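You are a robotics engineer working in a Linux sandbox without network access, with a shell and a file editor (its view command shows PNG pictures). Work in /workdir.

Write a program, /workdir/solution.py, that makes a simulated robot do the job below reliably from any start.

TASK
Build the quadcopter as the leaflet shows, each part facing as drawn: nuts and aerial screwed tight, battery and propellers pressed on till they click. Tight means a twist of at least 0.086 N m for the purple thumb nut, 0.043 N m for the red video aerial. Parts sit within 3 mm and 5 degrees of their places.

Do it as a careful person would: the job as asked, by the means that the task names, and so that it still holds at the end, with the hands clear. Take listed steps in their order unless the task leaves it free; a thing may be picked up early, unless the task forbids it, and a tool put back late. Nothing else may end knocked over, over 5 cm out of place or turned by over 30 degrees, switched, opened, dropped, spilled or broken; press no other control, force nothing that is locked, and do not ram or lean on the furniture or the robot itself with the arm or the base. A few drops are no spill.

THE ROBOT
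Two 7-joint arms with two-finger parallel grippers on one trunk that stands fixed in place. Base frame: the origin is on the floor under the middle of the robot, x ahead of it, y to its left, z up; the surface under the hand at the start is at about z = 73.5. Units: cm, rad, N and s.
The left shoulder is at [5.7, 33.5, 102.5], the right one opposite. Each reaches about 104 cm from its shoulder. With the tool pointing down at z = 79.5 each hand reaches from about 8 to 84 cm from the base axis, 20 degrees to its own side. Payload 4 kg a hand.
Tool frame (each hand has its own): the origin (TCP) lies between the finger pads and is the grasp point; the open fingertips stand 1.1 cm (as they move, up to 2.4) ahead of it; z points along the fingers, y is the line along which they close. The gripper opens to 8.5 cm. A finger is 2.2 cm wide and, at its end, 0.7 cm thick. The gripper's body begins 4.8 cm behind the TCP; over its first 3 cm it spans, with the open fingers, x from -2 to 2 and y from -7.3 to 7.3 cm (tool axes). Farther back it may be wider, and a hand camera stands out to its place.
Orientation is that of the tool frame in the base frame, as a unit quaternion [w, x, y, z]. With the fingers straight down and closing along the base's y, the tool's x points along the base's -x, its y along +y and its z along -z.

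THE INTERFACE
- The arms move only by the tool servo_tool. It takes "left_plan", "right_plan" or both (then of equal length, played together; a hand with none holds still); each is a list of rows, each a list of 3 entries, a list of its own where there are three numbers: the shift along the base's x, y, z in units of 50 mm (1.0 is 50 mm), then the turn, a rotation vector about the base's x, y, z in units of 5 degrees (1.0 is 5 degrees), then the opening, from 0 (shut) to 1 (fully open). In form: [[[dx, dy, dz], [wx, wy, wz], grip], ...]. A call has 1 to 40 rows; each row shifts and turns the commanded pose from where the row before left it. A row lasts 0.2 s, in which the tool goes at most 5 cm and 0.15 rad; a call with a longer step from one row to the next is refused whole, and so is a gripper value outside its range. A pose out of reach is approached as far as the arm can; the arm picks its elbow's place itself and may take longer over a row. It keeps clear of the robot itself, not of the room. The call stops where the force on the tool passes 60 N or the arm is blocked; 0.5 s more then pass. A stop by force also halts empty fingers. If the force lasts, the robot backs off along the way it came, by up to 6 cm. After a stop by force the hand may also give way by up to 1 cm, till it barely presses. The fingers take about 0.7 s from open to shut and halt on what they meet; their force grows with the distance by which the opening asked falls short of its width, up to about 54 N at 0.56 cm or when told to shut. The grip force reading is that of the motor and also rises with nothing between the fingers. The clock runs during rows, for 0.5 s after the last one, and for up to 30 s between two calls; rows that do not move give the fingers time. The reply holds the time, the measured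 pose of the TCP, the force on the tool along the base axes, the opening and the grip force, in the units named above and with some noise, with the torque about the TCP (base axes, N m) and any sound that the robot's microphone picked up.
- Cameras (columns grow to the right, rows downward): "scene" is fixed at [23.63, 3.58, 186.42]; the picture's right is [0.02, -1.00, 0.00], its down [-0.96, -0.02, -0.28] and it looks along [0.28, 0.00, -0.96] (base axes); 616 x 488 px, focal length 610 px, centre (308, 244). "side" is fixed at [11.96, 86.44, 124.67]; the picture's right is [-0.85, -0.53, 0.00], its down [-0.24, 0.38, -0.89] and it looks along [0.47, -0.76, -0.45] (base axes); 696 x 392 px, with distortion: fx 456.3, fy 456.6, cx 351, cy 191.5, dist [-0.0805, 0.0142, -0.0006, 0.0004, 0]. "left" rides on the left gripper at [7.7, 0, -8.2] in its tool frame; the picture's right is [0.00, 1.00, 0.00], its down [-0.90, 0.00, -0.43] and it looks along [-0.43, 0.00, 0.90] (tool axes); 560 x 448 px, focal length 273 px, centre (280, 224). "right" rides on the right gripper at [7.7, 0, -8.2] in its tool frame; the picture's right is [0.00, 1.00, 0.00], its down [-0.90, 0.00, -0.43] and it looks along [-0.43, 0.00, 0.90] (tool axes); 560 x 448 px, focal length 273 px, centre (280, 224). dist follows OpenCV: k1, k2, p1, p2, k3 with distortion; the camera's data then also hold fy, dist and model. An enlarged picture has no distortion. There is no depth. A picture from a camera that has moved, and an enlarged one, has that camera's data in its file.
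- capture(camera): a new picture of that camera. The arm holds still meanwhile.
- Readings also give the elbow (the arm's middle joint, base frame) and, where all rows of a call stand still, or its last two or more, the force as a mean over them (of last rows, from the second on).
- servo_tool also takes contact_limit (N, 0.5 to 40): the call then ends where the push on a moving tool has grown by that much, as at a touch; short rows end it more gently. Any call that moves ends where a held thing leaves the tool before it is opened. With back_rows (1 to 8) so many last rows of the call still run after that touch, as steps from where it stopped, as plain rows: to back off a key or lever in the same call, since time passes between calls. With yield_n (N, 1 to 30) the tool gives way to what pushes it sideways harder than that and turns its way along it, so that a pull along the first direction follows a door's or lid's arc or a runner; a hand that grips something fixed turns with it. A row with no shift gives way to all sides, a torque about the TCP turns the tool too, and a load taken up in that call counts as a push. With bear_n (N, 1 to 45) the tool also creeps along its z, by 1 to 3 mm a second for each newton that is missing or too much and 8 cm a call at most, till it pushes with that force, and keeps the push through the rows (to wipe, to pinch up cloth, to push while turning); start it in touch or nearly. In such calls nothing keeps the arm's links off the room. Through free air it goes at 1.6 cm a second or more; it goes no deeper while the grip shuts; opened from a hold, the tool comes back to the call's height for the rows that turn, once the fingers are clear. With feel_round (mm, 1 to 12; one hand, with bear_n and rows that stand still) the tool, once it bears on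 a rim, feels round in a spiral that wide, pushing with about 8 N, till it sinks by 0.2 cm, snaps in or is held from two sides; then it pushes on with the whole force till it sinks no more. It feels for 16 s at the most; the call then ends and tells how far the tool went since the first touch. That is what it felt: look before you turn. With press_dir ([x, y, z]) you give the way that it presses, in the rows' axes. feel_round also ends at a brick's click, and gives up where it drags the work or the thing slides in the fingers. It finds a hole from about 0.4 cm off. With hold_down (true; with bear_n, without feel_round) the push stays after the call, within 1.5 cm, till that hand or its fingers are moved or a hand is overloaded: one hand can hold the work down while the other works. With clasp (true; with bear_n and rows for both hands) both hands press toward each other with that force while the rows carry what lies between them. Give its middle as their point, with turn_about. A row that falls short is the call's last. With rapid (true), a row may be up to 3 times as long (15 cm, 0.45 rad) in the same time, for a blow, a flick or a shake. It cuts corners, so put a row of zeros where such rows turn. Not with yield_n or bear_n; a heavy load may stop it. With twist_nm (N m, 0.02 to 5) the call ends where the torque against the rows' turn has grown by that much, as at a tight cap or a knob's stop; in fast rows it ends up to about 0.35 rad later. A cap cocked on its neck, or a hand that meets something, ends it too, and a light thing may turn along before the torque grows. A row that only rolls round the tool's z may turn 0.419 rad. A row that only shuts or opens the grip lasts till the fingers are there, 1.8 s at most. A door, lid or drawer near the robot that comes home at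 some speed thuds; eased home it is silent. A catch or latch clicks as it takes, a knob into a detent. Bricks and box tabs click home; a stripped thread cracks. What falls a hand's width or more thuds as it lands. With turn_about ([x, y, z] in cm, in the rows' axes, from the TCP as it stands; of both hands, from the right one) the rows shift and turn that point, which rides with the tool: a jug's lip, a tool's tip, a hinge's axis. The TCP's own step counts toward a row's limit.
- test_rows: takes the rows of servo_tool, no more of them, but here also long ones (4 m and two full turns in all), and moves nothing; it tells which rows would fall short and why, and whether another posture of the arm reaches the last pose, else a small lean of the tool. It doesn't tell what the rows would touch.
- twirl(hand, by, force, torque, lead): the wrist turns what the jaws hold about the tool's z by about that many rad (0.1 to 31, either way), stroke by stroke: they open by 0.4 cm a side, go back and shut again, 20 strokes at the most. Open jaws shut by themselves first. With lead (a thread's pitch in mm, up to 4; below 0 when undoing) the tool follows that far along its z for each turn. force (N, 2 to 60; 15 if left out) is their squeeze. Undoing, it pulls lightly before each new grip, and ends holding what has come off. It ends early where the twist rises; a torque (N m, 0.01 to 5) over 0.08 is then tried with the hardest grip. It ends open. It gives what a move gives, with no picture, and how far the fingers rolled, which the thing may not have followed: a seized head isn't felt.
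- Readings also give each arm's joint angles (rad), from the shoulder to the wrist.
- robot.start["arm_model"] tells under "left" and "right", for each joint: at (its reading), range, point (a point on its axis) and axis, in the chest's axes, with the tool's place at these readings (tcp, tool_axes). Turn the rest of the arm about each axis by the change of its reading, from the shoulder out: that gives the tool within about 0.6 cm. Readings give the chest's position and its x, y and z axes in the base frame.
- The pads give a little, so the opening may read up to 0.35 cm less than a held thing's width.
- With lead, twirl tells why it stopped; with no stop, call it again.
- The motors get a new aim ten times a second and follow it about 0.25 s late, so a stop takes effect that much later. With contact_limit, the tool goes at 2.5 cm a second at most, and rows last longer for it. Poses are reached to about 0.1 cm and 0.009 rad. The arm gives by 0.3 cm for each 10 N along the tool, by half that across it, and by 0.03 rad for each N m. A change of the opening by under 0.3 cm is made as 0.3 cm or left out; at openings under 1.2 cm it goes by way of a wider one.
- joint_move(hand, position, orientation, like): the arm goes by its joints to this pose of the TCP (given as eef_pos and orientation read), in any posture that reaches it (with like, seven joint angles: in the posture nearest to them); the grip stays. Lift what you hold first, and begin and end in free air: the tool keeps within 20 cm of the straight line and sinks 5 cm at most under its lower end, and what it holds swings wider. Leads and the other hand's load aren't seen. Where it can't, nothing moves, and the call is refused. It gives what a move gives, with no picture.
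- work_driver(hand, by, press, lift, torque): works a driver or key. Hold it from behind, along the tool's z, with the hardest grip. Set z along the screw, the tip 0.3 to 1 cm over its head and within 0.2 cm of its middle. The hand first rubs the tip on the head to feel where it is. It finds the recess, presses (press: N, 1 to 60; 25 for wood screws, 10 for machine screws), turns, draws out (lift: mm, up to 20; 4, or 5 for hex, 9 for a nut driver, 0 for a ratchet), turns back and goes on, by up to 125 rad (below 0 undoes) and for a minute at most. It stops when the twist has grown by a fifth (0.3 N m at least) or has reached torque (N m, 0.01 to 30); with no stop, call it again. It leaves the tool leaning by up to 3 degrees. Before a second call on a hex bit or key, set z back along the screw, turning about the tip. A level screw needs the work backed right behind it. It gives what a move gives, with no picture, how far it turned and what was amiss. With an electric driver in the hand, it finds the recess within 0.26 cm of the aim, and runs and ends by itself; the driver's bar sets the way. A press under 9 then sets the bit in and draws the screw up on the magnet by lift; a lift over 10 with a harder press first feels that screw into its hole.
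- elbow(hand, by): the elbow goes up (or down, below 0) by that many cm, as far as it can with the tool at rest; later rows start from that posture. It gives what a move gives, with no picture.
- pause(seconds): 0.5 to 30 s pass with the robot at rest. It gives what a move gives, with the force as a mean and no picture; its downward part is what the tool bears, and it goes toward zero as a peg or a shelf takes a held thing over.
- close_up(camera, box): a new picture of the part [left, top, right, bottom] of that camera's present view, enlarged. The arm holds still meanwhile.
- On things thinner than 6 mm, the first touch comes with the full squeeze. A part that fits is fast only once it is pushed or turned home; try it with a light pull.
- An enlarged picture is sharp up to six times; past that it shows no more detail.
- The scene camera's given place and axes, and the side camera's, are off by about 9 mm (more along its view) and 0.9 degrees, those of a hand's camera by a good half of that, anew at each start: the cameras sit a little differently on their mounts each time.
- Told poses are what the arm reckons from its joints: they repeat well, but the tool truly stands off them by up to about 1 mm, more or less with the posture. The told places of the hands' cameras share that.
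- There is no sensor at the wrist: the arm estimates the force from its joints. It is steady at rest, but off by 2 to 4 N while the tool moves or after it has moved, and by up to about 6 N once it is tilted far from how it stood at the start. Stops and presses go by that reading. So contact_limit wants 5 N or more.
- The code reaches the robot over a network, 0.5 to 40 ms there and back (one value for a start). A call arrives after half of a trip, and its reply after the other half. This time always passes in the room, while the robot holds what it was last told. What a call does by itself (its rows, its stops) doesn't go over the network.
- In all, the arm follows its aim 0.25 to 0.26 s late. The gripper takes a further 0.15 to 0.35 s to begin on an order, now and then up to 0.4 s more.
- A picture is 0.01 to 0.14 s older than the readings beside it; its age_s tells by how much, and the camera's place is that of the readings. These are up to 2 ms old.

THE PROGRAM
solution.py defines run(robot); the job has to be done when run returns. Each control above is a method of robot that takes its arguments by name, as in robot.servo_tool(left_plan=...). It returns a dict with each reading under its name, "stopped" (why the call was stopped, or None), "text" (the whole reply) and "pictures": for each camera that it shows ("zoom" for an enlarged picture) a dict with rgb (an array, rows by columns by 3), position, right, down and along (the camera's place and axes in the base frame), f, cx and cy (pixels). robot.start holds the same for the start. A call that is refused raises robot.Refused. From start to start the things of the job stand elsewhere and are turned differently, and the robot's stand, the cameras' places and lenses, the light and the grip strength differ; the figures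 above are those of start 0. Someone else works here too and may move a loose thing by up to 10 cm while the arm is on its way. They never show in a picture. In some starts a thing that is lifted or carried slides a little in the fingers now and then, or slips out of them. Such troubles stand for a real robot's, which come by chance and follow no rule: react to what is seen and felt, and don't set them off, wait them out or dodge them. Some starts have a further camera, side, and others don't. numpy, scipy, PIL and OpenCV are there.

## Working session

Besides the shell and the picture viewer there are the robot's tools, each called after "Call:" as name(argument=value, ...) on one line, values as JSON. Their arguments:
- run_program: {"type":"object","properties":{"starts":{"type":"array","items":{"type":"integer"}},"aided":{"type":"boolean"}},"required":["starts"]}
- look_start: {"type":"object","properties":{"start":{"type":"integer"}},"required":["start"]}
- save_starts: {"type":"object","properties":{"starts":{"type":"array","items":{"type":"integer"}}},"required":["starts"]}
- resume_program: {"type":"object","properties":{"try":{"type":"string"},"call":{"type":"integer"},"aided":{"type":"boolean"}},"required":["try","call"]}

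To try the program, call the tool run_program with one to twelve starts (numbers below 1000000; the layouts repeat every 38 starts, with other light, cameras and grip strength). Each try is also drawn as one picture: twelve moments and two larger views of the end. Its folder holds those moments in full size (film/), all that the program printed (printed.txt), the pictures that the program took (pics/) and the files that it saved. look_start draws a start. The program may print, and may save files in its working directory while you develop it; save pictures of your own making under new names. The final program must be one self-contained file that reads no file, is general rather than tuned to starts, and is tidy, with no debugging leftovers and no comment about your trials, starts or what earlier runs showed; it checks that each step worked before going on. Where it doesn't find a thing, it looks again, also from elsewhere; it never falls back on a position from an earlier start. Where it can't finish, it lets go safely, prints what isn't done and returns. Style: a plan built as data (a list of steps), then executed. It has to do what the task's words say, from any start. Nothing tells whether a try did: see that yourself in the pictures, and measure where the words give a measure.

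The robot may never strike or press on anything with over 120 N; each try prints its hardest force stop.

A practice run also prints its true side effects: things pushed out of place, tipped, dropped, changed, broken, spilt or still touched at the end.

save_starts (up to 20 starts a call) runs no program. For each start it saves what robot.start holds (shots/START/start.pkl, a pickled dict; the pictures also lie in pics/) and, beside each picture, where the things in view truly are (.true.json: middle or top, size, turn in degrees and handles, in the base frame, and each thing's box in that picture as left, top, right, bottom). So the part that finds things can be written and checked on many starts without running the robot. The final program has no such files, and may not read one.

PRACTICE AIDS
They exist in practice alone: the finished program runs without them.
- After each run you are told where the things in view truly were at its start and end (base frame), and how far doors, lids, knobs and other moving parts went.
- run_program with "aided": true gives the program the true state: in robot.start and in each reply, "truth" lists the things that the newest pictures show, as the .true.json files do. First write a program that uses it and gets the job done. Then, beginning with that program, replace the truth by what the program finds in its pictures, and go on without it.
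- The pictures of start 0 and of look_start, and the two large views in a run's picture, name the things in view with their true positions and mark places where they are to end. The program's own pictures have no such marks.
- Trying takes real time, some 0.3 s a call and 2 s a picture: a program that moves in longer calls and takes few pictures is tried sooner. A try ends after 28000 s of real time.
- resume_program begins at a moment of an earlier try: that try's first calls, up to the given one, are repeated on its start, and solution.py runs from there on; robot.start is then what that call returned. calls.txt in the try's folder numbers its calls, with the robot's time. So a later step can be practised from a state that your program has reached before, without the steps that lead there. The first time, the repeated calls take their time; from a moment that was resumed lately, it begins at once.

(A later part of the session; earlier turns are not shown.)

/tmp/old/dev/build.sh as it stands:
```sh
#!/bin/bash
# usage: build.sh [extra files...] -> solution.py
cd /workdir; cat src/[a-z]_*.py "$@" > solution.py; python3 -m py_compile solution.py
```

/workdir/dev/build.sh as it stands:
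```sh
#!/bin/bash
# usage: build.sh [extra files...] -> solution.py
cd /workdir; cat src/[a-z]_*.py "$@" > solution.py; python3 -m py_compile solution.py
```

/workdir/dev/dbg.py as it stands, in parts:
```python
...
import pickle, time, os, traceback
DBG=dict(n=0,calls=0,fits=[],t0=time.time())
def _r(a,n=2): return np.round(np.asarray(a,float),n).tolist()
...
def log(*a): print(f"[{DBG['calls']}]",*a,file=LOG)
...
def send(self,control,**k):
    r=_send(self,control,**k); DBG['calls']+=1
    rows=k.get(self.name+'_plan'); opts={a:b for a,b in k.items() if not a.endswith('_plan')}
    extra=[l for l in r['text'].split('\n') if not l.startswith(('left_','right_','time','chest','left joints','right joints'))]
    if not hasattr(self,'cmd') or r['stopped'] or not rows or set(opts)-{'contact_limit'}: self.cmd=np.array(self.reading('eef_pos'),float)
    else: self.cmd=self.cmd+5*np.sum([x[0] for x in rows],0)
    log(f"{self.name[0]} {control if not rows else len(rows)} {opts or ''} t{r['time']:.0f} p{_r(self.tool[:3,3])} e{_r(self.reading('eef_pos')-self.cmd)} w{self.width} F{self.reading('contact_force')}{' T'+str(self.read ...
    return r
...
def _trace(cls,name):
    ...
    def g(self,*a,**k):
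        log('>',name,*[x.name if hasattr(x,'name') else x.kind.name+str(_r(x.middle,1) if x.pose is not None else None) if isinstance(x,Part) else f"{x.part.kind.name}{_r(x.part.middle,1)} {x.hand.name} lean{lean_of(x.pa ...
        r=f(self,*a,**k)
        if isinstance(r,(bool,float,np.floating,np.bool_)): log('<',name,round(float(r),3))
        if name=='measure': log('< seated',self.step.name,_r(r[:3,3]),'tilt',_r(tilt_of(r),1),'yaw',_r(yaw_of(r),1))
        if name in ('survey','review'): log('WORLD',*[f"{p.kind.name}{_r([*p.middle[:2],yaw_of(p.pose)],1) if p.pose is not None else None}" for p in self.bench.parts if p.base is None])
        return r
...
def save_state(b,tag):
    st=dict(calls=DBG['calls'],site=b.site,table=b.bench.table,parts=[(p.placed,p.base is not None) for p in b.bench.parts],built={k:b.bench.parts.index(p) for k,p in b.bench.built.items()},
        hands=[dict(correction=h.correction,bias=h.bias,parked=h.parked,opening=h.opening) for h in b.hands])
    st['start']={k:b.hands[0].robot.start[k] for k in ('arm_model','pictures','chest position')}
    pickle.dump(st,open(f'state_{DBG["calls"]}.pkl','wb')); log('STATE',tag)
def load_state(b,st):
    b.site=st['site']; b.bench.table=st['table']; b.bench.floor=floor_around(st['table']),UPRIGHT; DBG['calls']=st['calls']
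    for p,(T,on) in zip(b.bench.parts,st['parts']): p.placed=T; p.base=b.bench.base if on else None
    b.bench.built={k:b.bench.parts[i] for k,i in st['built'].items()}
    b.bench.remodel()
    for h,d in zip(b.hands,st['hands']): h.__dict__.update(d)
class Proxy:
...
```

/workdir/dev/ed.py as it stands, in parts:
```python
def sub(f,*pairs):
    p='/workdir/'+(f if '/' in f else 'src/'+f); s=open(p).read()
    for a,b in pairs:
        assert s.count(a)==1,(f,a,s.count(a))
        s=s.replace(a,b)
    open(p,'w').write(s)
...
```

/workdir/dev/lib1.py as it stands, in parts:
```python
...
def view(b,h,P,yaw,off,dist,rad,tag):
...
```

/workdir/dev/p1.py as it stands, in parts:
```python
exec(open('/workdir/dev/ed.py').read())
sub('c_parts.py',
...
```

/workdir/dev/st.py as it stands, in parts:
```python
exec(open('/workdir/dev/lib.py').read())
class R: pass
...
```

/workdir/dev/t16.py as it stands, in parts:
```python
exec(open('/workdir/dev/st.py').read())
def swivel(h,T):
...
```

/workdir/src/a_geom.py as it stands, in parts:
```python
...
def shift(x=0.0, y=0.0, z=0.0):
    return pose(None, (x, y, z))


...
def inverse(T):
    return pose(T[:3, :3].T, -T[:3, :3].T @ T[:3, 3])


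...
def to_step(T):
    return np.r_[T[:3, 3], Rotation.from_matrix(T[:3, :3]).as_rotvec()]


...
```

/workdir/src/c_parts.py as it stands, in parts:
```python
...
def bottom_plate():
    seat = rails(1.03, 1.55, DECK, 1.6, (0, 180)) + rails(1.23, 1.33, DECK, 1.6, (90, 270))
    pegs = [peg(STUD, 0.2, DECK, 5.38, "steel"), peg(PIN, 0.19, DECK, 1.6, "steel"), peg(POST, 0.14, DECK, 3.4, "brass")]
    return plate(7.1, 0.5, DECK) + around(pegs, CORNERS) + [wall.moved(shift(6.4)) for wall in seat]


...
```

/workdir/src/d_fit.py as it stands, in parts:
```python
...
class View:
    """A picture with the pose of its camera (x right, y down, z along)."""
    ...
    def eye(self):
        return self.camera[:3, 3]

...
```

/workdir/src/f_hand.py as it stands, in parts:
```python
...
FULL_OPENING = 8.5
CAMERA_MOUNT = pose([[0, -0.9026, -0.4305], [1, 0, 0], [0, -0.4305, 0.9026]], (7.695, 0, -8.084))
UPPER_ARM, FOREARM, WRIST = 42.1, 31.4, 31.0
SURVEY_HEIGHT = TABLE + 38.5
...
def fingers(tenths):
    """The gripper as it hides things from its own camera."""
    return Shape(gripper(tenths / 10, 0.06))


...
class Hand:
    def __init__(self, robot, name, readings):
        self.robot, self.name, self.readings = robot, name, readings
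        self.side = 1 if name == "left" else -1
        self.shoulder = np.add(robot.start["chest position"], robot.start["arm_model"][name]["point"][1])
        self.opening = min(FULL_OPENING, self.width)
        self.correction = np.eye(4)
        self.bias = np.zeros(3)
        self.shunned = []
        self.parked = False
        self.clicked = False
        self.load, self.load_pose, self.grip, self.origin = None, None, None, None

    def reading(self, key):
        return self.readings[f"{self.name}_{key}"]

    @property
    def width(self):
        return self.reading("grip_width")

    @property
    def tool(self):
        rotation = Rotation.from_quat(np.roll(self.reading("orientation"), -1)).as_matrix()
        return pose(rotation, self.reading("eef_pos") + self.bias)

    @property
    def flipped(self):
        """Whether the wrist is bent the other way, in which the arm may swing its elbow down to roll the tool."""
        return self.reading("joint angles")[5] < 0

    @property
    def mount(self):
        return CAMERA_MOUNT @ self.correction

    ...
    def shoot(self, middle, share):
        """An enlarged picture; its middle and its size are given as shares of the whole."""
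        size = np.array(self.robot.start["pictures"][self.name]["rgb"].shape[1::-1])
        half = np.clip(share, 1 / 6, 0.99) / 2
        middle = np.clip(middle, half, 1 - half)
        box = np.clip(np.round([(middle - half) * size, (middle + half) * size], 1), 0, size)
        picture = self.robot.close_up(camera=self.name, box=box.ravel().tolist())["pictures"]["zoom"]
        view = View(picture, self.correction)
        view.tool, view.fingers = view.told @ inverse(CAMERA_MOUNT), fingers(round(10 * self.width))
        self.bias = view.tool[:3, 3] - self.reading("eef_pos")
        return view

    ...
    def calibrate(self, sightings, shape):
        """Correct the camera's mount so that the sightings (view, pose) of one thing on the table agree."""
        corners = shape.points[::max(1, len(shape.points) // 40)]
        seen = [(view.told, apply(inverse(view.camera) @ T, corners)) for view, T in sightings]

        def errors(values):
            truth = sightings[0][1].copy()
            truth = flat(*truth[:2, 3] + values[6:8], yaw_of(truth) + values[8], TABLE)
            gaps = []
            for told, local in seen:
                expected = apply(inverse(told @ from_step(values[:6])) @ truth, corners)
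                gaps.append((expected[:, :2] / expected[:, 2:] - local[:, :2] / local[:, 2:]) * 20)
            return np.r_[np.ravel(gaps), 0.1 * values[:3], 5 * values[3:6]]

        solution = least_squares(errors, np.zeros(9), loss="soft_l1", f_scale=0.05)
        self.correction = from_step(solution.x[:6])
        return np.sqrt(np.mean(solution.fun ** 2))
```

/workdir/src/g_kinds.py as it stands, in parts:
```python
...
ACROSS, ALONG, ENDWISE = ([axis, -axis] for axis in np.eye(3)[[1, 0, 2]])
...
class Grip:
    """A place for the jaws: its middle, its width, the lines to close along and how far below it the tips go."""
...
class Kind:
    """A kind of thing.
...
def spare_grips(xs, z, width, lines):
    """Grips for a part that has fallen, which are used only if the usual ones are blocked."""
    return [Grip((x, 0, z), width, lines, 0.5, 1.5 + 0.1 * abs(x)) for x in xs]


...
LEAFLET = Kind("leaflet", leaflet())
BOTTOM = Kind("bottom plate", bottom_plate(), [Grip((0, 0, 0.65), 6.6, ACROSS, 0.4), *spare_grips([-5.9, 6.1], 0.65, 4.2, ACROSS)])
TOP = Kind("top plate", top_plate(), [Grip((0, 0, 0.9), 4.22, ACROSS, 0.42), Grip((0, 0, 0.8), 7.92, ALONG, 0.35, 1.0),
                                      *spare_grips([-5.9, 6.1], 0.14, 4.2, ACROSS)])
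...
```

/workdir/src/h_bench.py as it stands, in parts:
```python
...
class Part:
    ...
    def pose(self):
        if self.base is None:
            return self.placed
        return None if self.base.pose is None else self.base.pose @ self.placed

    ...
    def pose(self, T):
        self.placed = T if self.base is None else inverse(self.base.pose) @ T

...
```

```bash
cd /workdir && sed -n 1,40p src/d_fit.py && python3 - <<'E'
exec(open('/workdir/dev/ed.py').read())
sub('f_hand.py',
('''CAMERA_MOUNT = pose([[0, -0.9026, -0.4305], [1, 0, 0], [0, -0.4305, 0.9026]], (7.695, 0, -8.084))
''',''),
('''        self.correction = np.eye(4)
''','''        self.told_mount = inverse(self.told_tool) @ View(robot.start["pictures"][name]).told
        self.correction = np.eye(4)
'''),
('''    @property
    def tool(self):
        rotation = Rotation.from_quat(np.roll(self.reading("orientation"), -1)).as_matrix()
        return pose(rotation, self.reading("eef_pos") + self.bias)
''','''    @property
    def told_tool(self):
        return pose(Rotation.from_quat(np.roll(self.reading("orientation"), -1)).as_matrix(), self.reading("eef_pos"))

    @property
    def tool(self):
        """The tool's pose, brought into line with the camera's last told place."""
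        return shift(*self.bias) @ self.told_tool
'''),
('return CAMERA_MOUNT @ self.correction','return self.told_mount @ self.correction'),
('''        view.tool, view.fingers = view.told @ inverse(CAMERA_MOUNT), fingers(round(10 * self.width))
''','''        view.told_mount = inverse(self.told_tool) @ view.told
        view.tool, view.fingers = view.told @ inverse(self.told_mount), fingers(round(10 * self.width))
'''),
('''        """Correct the camera's mount so that the sightings (view, pose) of one thing on the table agree."""
''','''        """Correct the camera's mount so that the sightings (view, pose) of one thing on the table agree."""
        mounts = np.array([view.told_mount for view, _ in sightings])
        self.told_mount = pose(Rotation.from_matrix(mounts[:, :3, :3]).mean().as_matrix(), mounts[:, :3, 3].mean(0))
'''))
s=open('/workdir/src/g_kinds.py').read()
s=s.replace('''BOTTOM = Kind("bottom plate", bottom_plate(), [Grip((0, 0, 0.65), 6.6, ACROSS, 0.4), *spare_grips([-5.9, 6.1], 0.65, 4.2, ACROSS)])''','''BOTTOM = Kind("bottom plate", bottom_plate(),
              [Grip((0, 0, 0.65), 6.6, ACROSS, 0.4), *spare_grips([-5.9, 6.1], 0.65, 4.2, ACROSS)])''')
open('/workdir/src/g_kinds.py','w').write(s)
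s=open('/workdir/dev/dbg.py').read()
s=s.replace("dict(correction=h.correction,","dict(told_mount=h.told_mount,correction=h.correction,")
s=s.replace("    for h,d in zip(b.hands,st['hands']): h.__dict__.update(d)","    for h,d in zip(b.hands,st['hands']): h.__dict__.update({'told_mount':CAMERA_MOUNT,**d})")
s=s.replace("DBG=dict(","CAMERA_MOUNT = pose([[0, -0.9026, -0.4305], [1, 0, 0], [0, -0.4305, 0.9026]], (7.695, 0, -8.084))\nDBG=dict(",1)
s=s.replace("        if name=='measure': log(","        if name=='calibrate' and isinstance(self,Hand): log('MOUNT',self.name,_r(self.told_mount[:3,3],3),_r(np.degrees(to_step(inverse(CAMERA_MOUNT)@self.told_mount)[3:])),'corr',_r(self.correction[:3,3]),_r(np.degrees(to_step(self.correction)[3:])))\n        if name=='measure': log(")
s=s.replace("e{_r(self.reading('eef_pos')-self.cmd)}","e{_r(self.reading('eef_pos')-self.cmd)}{' FLIP' if self.flipped else ''}")
open('/workdir/dev/dbg.py','w').write(s)
s=open('/workdir/dev/st.py').read()
s=s.replace("h.__dict__.update(d)","h.__dict__.update({'told_mount':CAMERA_MOUNT,**d})")
open('/workdir/dev/st.py','w').write(s)
open('/workdir/dev/lib.py','a').write("CAMERA_MOUNT = pose([[0, -0.9026, -0.4305], [1, 0, 0], [0, -0.4305, 0.9026]], (7.695, 0, -8.084))\n")
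E
grep -n 'view\.[a-z_]* *[,=]\|view\.tool\|view\.fingers' src/*.py | head -20; grep -h 'out of reach' runs/051_start159/log.txt | cut -c1-250;  grep -n 'def wrist' -A14 src/c_parts.py; grep -n 'def gripper' -A22 src/c_parts.py
```

```text
# ----------------------------------------------------------------------------
# Measuring: the edges of a shape are fitted to the edges in a picture.
# ----------------------------------------------------------------------------

# Colour contrast is judged mostly by hue, since glare and shade change brightness.
CONTRAST = np.array([[0.13, 0.13, 0.13], [-0.5, 1.0, -0.5], [0.7, 0.0, -0.7]])
# The light on the two sides of an edge: either may lie in shade.
LIGHTINGS = [(1, 1), (1, 0.4), (0.4, 1)]


class View:
    """A picture with the pose of its camera (x right, y down, z along)."""

    def __init__(self, picture, correction=np.eye(4)):
        axes = np.column_stack([picture[key] for key in ("right", "down", "along")])
        self.told = pose(Rotation.from_matrix(axes).as_matrix(), picture["position"])
        self.camera = self.told @ correction
        self.rgb = picture["rgb"]
        self.f = picture["f"]
        self.centre = np.array([picture["cx"], picture["cy"]]) - 0.5
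        self.size = np.array(self.rgb.shape[1::-1])
        self.blurred = {}

    @property
    def eye(self):
        return self.camera[:3, 3]

    def project(self, points):
        local = apply(inverse(self.camera), points)
        return self.centre + self.f * local[..., :2] / np.maximum(local[..., 2:], 0.5)

    def rays(self, pixels):
        local = (np.asarray(pixels, float) - self.centre) / self.f
        return unit(np.concatenate([local, np.ones_like(local[..., :1])], -1)) @ self.camera[:3, :3].T

    def on_level(self, pixels, z):
        rays = self.rays(pixels)
        return self.eye + rays * (z - self.eye[2]) / np.minimum(rays[..., 2:], -0.05)

    def inside(self, pixels, margin=0):
src/d_fit.py:108:        self.scale = view.f / np.linalg.norm(placed - view.eye, axis=1)
src/e_find.py:82:            lens = np.array([[view.f, 0, view.centre[0]], [0, view.f, view.centre[1]], [0, 0, 1]])
src/e_stray.py:78:    clues = [Clues(view, [*scene, (view.fingers, view.tool)], table) for view in views]
src/f_hand.py:195:        view.told_mount = inverse(self.told_tool) @ view.told
src/f_hand.py:196:        view.tool, view.fingers = view.told @ inverse(self.told_mount), fingers(round(10 * self.width))
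src/f_hand.py:197:        self.bias = view.tool[:3, 3] - self.reading("eef_pos")
src/f_hand.py:215:        seen = [(view.told, apply(inverse(view.camera) @ T, corners)) for view, T in sightings]
src/k_look.py:35:                view.camera = view.told @ hand.correction
src/k_look.py:134:        scene += [(view.fingers, view.tool), self.bench.floor]
src/k_look.py:136:            scene.append((hand.load.shape, view.tool @ hand.load_pose))
src/k_look.py:162:            return inverse(view.tool) @ part.pose
src/k_look.py:163:        return inverse(view.tool) @ found.pose if found.score > SURE else None
src/k_look.py:168:        part.pose = view.tool @ hand.load_pose
src/k_look.py:171:        found = fit([view], part.shape, part.pose, around_it, HELD, 0.3, view.tool)
src/k_look.py:173:            guesses = [view.tool @ about(point, slide) @ hand.load_pose for slide in SLIDES]
src/k_look.py:174:            slid = best_fit(view, part.shape, guesses, around_it, SLID, 0.6, view.tool, max(0.75, found.score))
src/k_look.py:176:        load_pose = inverse(view.tool) @ found.pose
[81] l 13  t174 p[56.03,53.74,88.06] e[1.92,-0.96,-0.01] w8.52 F[-2.1,0.3,0.3] left hand out of reach, approached as far as the arm can: row 8 (row 8: joint 1 at its end (1 is at the shoulder); short by 0.6 cm and 0.122 rad)
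134:def wrist():
135-    """What lies behind the hand, in the tool frame: the wrist and its cameras."""
136-    return [lathe(0, 0, [(4.8, -36), (4.8, -7.8)], "unsure", 8), block(3, 10.8, 1.8, -12.3, -7.3, "unsure"),
137-            block(-6.5, 0, 2.5, -12, -6.5, "unsure"), block(0, 8.5, 4.8, -21, -15, "unsure")]
138-
139-
119:def gripper(width, margin=0.0):
120-    """The hand's outer form in the tool frame."""
121-    tip, half = fingertip(width), width / 2
122-
123-    def taper(*sections):
124-        return Solid([[(x, y, z) for x, y in oblong(x0 - margin, x1 + margin, y0 - margin, y1 + margin)]
125-                      for z, x0, x1, y0, y1 in sections], "unsure")
126-
127-    finger = [taper((tip - 3.8, -1.1, 1.1, half, half + 0.75), (tip + margin, -1.1, 1.1, half, half + 0.75)),
128-              taper((tip - 3.8, -0.8, 0.8, half + 0.5, half + 1.6), (tip - 0.5, -0.8, 0.8, half + 0.5, half + 1.4)),
129-              taper((-7.8, -2, 2, 0.3, 5.8 + 0.35 * half), (tip - 5.4, -2, 2, 0.75 * half, half + 3.3),
130-                    (tip - 3.8, -1.6, 1.6, half, half + 1.8))]
131-    return [*around(finger, (0, 180)), taper((-7.8, -2, 2, -4, 4), (-4.8, -2, 2, -4, 4))]
132-
133-
134-def wrist():
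135-    """What lies behind the hand, in the tool frame: the wrist and its cameras."""
136-    return [lathe(0, 0, [(4.8, -36), (4.8, -7.8)], "unsure", 8), block(3, 10.8, 1.8, -12.3, -7.3, "unsure"),
137-            block(-6.5, 0, 2.5, -12, -6.5, "unsure"), block(0, 8.5, 4.8, -21, -15, "unsure")]
138-
139-
```

```bash
cd /workdir && dev/snap.sh ctx9b && dev/build.sh dev/dbg.py && wc -l solution.py && python -c "import ast;ast.parse(open('solution.py').read())" && cat src/f_hand.py
```

```text
2540 solution.py
# ----------------------------------------------------------------------------
# The hands: reach, motion and pictures.
# ----------------------------------------------------------------------------

DOWN = turn("y", 180)
FULL_OPENING = 8.5
UPPER_ARM, FOREARM, WRIST = 42.1, 31.4, 31.0
SURVEY_HEIGHT = TABLE + 38.5
EASY_POSTURE = [-0.2, 0.5, -0.8, 1.3, 0.3, 1.4, 2.5]


@lru_cache(None)
def whole_hand(tenths):
    return Shape(gripper(tenths / 10) + wrist())


def form_of_hand(width):
    return whole_hand(round(10 * width))


@lru_cache(None)
def fingers(tenths):
    """The gripper as it hides things from its own camera."""
    return Shape(gripper(tenths / 10, 0.06))


class Trouble(Exception):
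    """A step did not go as planned."""


def tool_at(place, yaw, lean=0.0):
    """A tool pointing down; a lean tips it away from its camera's side, which goes down."""
    return shift(*place) @ turn("z", yaw) @ turn("y", -lean) @ DOWN


def lean_and_yaw(T):
    """Split a tool's orientation into a lean (rotation vector) and a yaw."""
    axis = np.cross(-UP, T[:3, 2])
    lean = unit(axis) * np.arctan2(np.linalg.norm(axis), -T[2, 2])
    return lean, yaw_of(from_step(np.r_[0, 0, 0, -lean]) @ T @ DOWN)


class Hand:
    def __init__(self, robot, name, readings):
        self.robot, self.name, self.readings = robot, name, readings
        self.side = 1 if name == "left" else -1
        self.shoulder = np.add(robot.start["chest position"], robot.start["arm_model"][name]["point"][1])
        self.opening = min(FULL_OPENING, self.width)
        self.told_mount = inverse(self.told_tool) @ View(robot.start["pictures"][name]).told
        self.correction = np.eye(4)
        self.bias = np.zeros(3)
        self.shunned = []
        self.parked = False
        self.clicked = False
        self.load, self.load_pose, self.grip, self.origin = None, None, None, None

    def reading(self, key):
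        return self.readings[f"{self.name}_{key}"]

    @property
    def width(self):
        return self.reading("grip_width")

    @property
    def told_tool(self):
        return pose(Rotation.from_quat(np.roll(self.reading("orientation"), -1)).as_matrix(), self.reading("eef_pos"))

    @property
    def tool(self):
        """The tool's pose, brought into line with the camera's last told place."""
        return shift(*self.bias) @ self.told_tool

    @property
    def flipped(self):
        """Whether the wrist is bent the other way, in which the arm may swing its elbow down to roll the tool."""
        return self.reading("joint angles")[5] < 0

    @property
    def mount(self):
        return self.told_mount @ self.correction

    def send(self, control, **arguments):
        reply = getattr(self.robot, control)(**arguments)
        self.readings.update(reply)
        self.clicked |= any(sound in str(reply.get("heard")) for sound in ("snap", "click"))
        return reply

    # Reach

    def bearing(self, T):
        return np.degrees(np.arctan2(*(apply(T, (0, 0, -WRIST)) - self.shoulder)[1::-1]))

    def posture(self, T):
        """For tool poses and a raised elbow: the arm's stretch, the wrist's bend, its roll and the bend's sideways swivel."""
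        to_wrist = T[..., :3, 3] - WRIST * T[..., :3, 2] - self.shoulder
        stretch = np.linalg.norm(to_wrist, axis=-1, keepdims=True)
        ahead = to_wrist / stretch
        along = np.minimum(UPPER_ARM, (stretch ** 2 + UPPER_ARM ** 2 - FOREARM ** 2) / (2 * stretch))
        elbow = ahead * along + unit(UP - ahead * ahead[..., 2:]) * np.sqrt(UPPER_ARM ** 2 - along ** 2)
        forearm, across = unit(to_wrist - elbow), unit(np.cross(UP, ahead))
        x, y, z = np.einsum("...ji,...j->i...", T[..., :3, :3], forearm)
        swivel = np.arctan2(*((T[..., :3, 2] * way).sum(-1) for way in (across, np.cross(across, forearm))))
        return stretch[..., 0], *np.degrees([np.arccos(np.clip(z, -1, 1)), np.arctan2(y, x), swivel])

    def strain(self, T):
        """How awkward tool poses are for the arm: 0 when easy, above 1 when out of reach."""
        stretch, bend, roll, swivel = self.posture(T)
        to_other_shoulder = np.linalg.norm(T[..., :3, 3] - WRIST * T[..., :3, 2] - self.shoulder * (1, -1, 1), axis=-1)
        limits = [(stretch - 63) / 9, (35 - stretch) / 8, (bend - 98) / 14, (25 - bend) / 15, (abs(roll) - 130) / 28,
                  (abs(swivel) - 55) / 35, (30 - to_other_shoulder) / 10]
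        for failed, strain in self.shunned:
            limits.append(strain * (np.abs(T - failed)[..., :3, :] * [10, 10, 10, 1] < 3).all((-1, -2)))
        return np.maximum(0, np.max(limits, 0))

    # Motion

    def route(self, start, goal, fineness=1.0):
        """Poses from start to goal, turning the way that keeps the wrist within its range, and slow on the way down."""
        (lean0, yaw0), (lean1, yaw1) = lean_and_yaw(start), lean_and_yaw(goal)
        roll0 = self.posture(start)[2]
        if np.allclose(start, self.tool, atol=1e-6):
            measured = -self.side * np.degrees(self.reading("joint angles")[6])
            roll0 = measured + wrap(roll0 - measured)
        expected = self.posture(goal)[2] - roll0 + wrap(self.bearing(goal) - self.bearing(start))
        spin = expected + wrap(yaw1 - yaw0 - expected)
        if abs(wrap(spin)) < 10:
            spin = wrap(spin)
        way = goal[:3, 3] - start[:3, 3]
        angle = abs(spin) + np.degrees(np.linalg.norm(lean1 - lean0))
        descent = -way[2] * (goal[2, 3] < TABLE + 14)
        count = max(1, int(np.ceil(max(np.linalg.norm(way) / 3.5, angle / 7.5, descent / 1.2) / fineness)))
        return [from_step(np.r_[start[:3, 3] + s * way, lean0 + s * (lean1 - lean0)])
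                @ turn("z", yaw0 + s * spin) @ DOWN for s in np.arange(1, count + 1) / count]

    def row(self, step=(0, 0, 0), rotation=(0, 0, 0)):
        return [[float(d) / 5 for d in step], [float(np.degrees(w)) / 5 for w in rotation],
                float(np.clip(self.opening / FULL_OPENING, 0, 1))]

    def play(self, rows, **options):
        for first in range(0, len(rows), 40):
            reply = self.send("servo_tool", **{f"{self.name}_plan": rows[first:first + 40]}, **options)
            if reply["stopped"]:
                break
        return reply

    def go(self, *goals, **options):
        """Move through the goals; whether it got there undisturbed."""
        poses = [self.tool]
        for goal in goals:
            poses += self.route(poses[-1], goal)
        rows = [self.row(b[:3, 3] - a[:3, 3], to_step(b @ inverse(a))[3:]) for a, b in zip(poses, poses[1:])]
        return not self.play(rows, **options)["stopped"]

    def slide(self, way, stride=2.0, **options):
        """Move straight by a vector, in rows of that length."""
        count = max(1, int(np.ceil(np.linalg.norm(way) / stride)))
        return self.play([self.row(np.asarray(way) / count)] * count, **options)

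    def unwind(self):
        """Rise well over the table, and there bring the joints into the posture that has the most reach."""
        self.go(shift(z=SURVEY_HEIGHT - self.tool[2, 3]) @ self.tool)
        self.parked = False
        with suppress(self.robot.Refused):
            self.send("joint_move", hand=self.name, position=[45, 32 * self.side, SURVEY_HEIGHT],
                      orientation=[0, 0, 1, 0], like=EASY_POSTURE)

    def miss(self, goal):
        """By how much the tool is off a pose, turns counted at a lever of 5 cm."""
        step = to_step(inverse(goal) @ self.tool)
        return max(np.linalg.norm(step[:3]), 5 * np.linalg.norm(step[3:]))

    def set_opening(self, width):
        self.opening = width
        self.play([self.row()])

    def bear(self, force, rows=5):
        """Push along the tool's axis; a force of 1 eases off again."""
        self.play([self.row()] * rows, bear_n=force)

    # Pictures

    def aimed_at(self, point, yaw, lean, distance):
        """The tool pose from which the camera looks straight at a point."""
        T = tool_at(point, yaw, lean)
        return T @ shift(*-apply(self.mount, (0, 0, distance)))

    def shoot(self, middle, share):
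        """An enlarged picture; its middle and its size are given as shares of the whole."""
        size = np.array(self.robot.start["pictures"][self.name]["rgb"].shape[1::-1])
        half = np.clip(share, 1 / 6, 0.99) / 2
        middle = np.clip(middle, half, 1 - half)
        box = np.clip(np.round([(middle - half) * size, (middle + half) * size], 1), 0, size)
        picture = self.robot.close_up(camera=self.name, box=box.ravel().tolist())["pictures"]["zoom"]
        view = View(picture, self.correction)
        view.told_mount = inverse(self.told_tool) @ view.told
        view.tool, view.fingers = view.told @ inverse(self.told_mount), fingers(round(10 * self.width))
        self.bias = view.tool[:3, 3] - self.reading("eef_pos")
        return view

    def shoot_at(self, points, margin=0.8):
        """An enlarged picture that just takes in the points."""
        lens = self.robot.start["pictures"][self.name]
        size = np.array(lens["rgb"].shape[1::-1], float)
        local = apply(inverse(self.tool @ self.mount), points)
        depth = np.maximum(local[:, 2:], 2.0)
        pixels, pad = (lens["cx"], lens["cy"]) + lens["f"] * local[:, :2] / depth, lens["f"] * margin / depth
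        low, high = np.clip((pixels - pad).min(0) / size, 0, 1), np.clip((pixels + pad).max(0) / size, 0, 1)
        return self.shoot((low + high) / 2, (high - low).max())

    def calibrate(self, sightings, shape):
        """Correct the camera's mount so that the sightings (view, pose) of one thing on the table agree."""
        mounts = np.array([view.told_mount for view, _ in sightings])
        self.told_mount = pose(Rotation.from_matrix(mounts[:, :3, :3]).mean().as_matrix(), mounts[:, :3, 3].mean(0))
        corners = shape.points[::max(1, len(shape.points) // 40)]
        seen = [(view.told, apply(inverse(view.camera) @ T, corners)) for view, T in sightings]

        def errors(values):
            truth = sightings[0][1].copy()
            truth = flat(*truth[:2, 3] + values[6:8], yaw_of(truth) + values[8], TABLE)
            gaps = []
            for told, local in seen:
                expected = apply(inverse(told @ from_step(values[:6])) @ truth, corners)
                gaps.append((expected[:, :2] / expected[:, 2:] - local[:, :2] / local[:, 2:]) * 20)
            return np.r_[np.ravel(gaps), 0.1 * values[:3], 5 * values[3:6]]

        solution = least_squares(errors, np.zeros(9), loss="soft_l1", f_scale=0.05)
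        self.correction = from_step(solution.x[:6])
        return np.sqrt(np.mean(solution.fun ** 2))
```

```bash
cd /workdir && cat dev/dbg.py
```

```text
# ---- development hooks (never in the final file)
import pickle, time, os, traceback
CAMERA_MOUNT = pose([[0, -0.9026, -0.4305], [1, 0, 0], [0, -0.4305, 0.9026]], (7.695, 0, -8.084))
DBG=dict(n=0,calls=0,fits=[],t0=time.time())
def _r(a,n=2): return np.round(np.asarray(a,float),n).tolist()
LOG=open('log.txt','w',buffering=1)
def log(*a): print(f"[{DBG['calls']}]",*a,file=LOG)
_fit=fit
def fit(views,shape,guess,others,slack,span,frame=np.eye(4)):
    r=_fit(views,shape,guess,others,slack,span,frame)
    import sys
    fr=sys._getframe(1)
    while fr.f_code.co_name in ('best_fit','<listcomp>'): fr=fr.f_back
    who=fr.f_code.co_name
    if who!='trial':
        name=next((k.name for k,_ in INVENTORY if k.shape is shape),'drone')
        d=inverse(guess)@r.pose; v=views[0]
        log(f"  fit#{v.n} {who} {name} score {r.score:.2f} n{r.seen} d{_r(r.pose[:3,3]-guess[:3,3])} rot{_r(np.degrees(to_step(r.pose@inverse(guess))[3:]),1)}")
        with open('fits.pkl','ab') as f: pickle.dump(dict(n=v.n,who=who,name=name,guess=guess,pose=r.pose,slack=slack,span=span,
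            shape=name if name!='drone' else [(s.rings,s.paint) for s in shape.solids],
            others=[(next((k.name for k,_ in INVENTORY if k.shape is sh),None) or [(s.rings,s.paint) for s in sh.solids],T) for sh,T in others]),f)
    return r
_shoot=Hand.shoot
def shoot(self,*a):
    v=_shoot(self,*a); DBG['calls']+=1; v.n=DBG['calls']; os.makedirs('v',exist_ok=True)
    cv2.imwrite(f'v/{v.n}.png',v.rgb[...,::-1])
    pickle.dump(dict(told=v.told,camera=v.camera,f=v.f,centre=v.centre,tool=v.tool,width=self.width,hand=self.name),open(f'v/{v.n}.pkl','wb'))
    return v
Hand.shoot=shoot
_send=Hand.send
def send(self,control,**k):
    r=_send(self,control,**k); DBG['calls']+=1
    rows=k.get(self.name+'_plan'); opts={a:b for a,b in k.items() if not a.endswith('_plan')}
    extra=[l for l in r['text'].split('\n') if not l.startswith(('left_','right_','time','chest','left joints','right joints'))]
    if not hasattr(self,'cmd') or r['stopped'] or not rows or set(opts)-{'contact_limit'}: self.cmd=np.array(self.reading('eef_pos'),float)
    else: self.cmd=self.cmd+5*np.sum([x[0] for x in rows],0)
    log(f"{self.name[0]} {control if not rows else len(rows)} {opts or ''} t{r['time']:.0f} p{_r(self.tool[:3,3])} e{_r(self.reading('eef_pos')-self.cmd)}{' FLIP' if self.flipped else ''} w{self.width} F{self.reading('contact_force')}{' T'+str(self.reading('wrist_torque')[2]) if 'bear_n' in k else ''}".replace(', ',','),*extra)
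    return r
Hand.send=send
def _trace(cls,name):
    f=getattr(cls,name)
    def g(self,*a,**k):
        log('>',name,*[x.name if hasattr(x,'name') else x.kind.name+str(_r(x.middle,1) if x.pose is not None else None) if isinstance(x,Part) else f"{x.part.kind.name}{_r(x.part.middle,1)} {x.hand.name} lean{lean_of(x.part.pose@x.hold):.0f}/{lean_of(x.goal@x.hold):.0f} open{x.opening:.1f} cost{x.cost:.2f}" if isinstance(x,Transfer) else _r(x) if isinstance(x,float) else '' for x in a],f"real {time.time()-DBG['t0']:.0f}")
        r=f(self,*a,**k)
        if isinstance(r,(bool,float,np.floating,np.bool_)): log('<',name,round(float(r),3))
        if name=='calibrate' and isinstance(self,Hand): log('MOUNT',self.name,_r(self.told_mount[:3,3],3),_r(np.degrees(to_step(inverse(CAMERA_MOUNT)@self.told_mount)[3:])),'corr',_r(self.correction[:3,3]),_r(np.degrees(to_step(self.correction)[3:])))
        if name=='measure': log('< seated',self.step.name,_r(r[:3,3]),'tilt',_r(tilt_of(r),1),'yaw',_r(yaw_of(r),1))
        if name in ('survey','review'): log('WORLD',*[f"{p.kind.name}{_r([*p.middle[:2],yaw_of(p.pose)],1) if p.pose is not None else None}" for p in self.bench.parts if p.base is None])
        return r
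    setattr(cls,name,g)
for n in ('survey','review','calibrate','take','set_down','let_go','move_aside','prepare_site','lower','mount','mend','examine','rake','drag_drone'):
    if hasattr(Builder,n): _trace(Builder,n)
for n in ('line_up','settle','screw','tighten','press','measure'): _trace(Mounting,n)
_trace(Hand,'calibrate')
def save_state(b,tag):
    st=dict(calls=DBG['calls'],site=b.site,table=b.bench.table,parts=[(p.placed,p.base is not None) for p in b.bench.parts],built={k:b.bench.parts.index(p) for k,p in b.bench.built.items()},
        hands=[dict(told_mount=h.told_mount,correction=h.correction,bias=h.bias,parked=h.parked,opening=h.opening) for h in b.hands])
    st['start']={k:b.hands[0].robot.start[k] for k in ('arm_model','pictures','chest position')}
    pickle.dump(st,open(f'state_{DBG["calls"]}.pkl','wb')); log('STATE',tag)
def load_state(b,st):
    b.site=st['site']; b.bench.table=st['table']; b.bench.floor=floor_around(st['table']),UPRIGHT; DBG['calls']=st['calls']
    for p,(T,on) in zip(b.bench.parts,st['parts']): p.placed=T; p.base=b.bench.base if on else None
    b.bench.built={k:b.bench.parts[i] for k,i in st['built'].items()}
    b.bench.remodel()
    for h,d in zip(b.hands,st['hands']): h.__dict__.update({'told_mount':CAMERA_MOUNT,**d})
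class Proxy:
    def __init__(s,robot,extra): s.r=robot; s.start={**robot.start,**extra}
    def __getattr__(s,k): return getattr(s.r,k)
def resumed(robot,path):
    st=pickle.load(open(path,'rb')); st['calls']+=1
    b=Builder(Proxy(robot,{**robot.pause(seconds=0.5),**st['start']})); load_state(b,st); return b
def report(t):
    log('TROUBLE',t)
    if not isinstance(t,Trouble): log(traceback.format_exc()); print('BUG',DBG['calls'],repr(t)[:80])
    elif not QUIET: print(DBG['calls'],str(t)[:50])
QUIET=True
def _saving(name):
    f=getattr(Builder,name)
    def g(self,*a):
        r=f(self,*a); save_state(self,name+' '+(a[0].name if a else '')); return r
    setattr(Builder,name,g)
for n in ('survey','prepare_site','mount','review'): _saving(n)
_review=Builder.review
def review(self):
    robot=self.hands[0].robot
    if 'truth' in robot.start:
        self.stand_clear()
        r=robot.capture(camera='scene'); DBG['calls']+=1
        os.makedirs('v',exist_ok=True); cv2.imwrite(f"v/scene{DBG['calls']}.png",r['pictures']['scene']['rgb'][...,::-1])
        old=DBG.get('truth',robot.start['truth']); DBG['truth']=r['truth']
        for t in r['truth']:
            if not any(o['name']==t['name'] and np.linalg.norm(np.subtract(o['centre'],t['centre']))<0.3 for o in old) and (t['tilt']>3 or t['foot_top_z'][0]<73.7 or np.linalg.norm(np.subtract(t['centre'][:2],self.bench.base.pose[:2,3]))>14):
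                log('TRUTH',t['name'],t['centre'],'yaw',t['yaw'],'tilt',t['tilt'],'foot',t['foot_top_z'][0])
    return _review(self)
Builder.review=review
```

```bash
cd /workdir
ls; ls runs | tail -5; df -h /workdir | tail -1
```

```text
__pycache__
bak
dev
pics
runs
shots
solution.py
src
start0
051_start173
051_start176
051_start177
051_start179
052_start168
/dev/vda        252G   27G   55G  33% /
```

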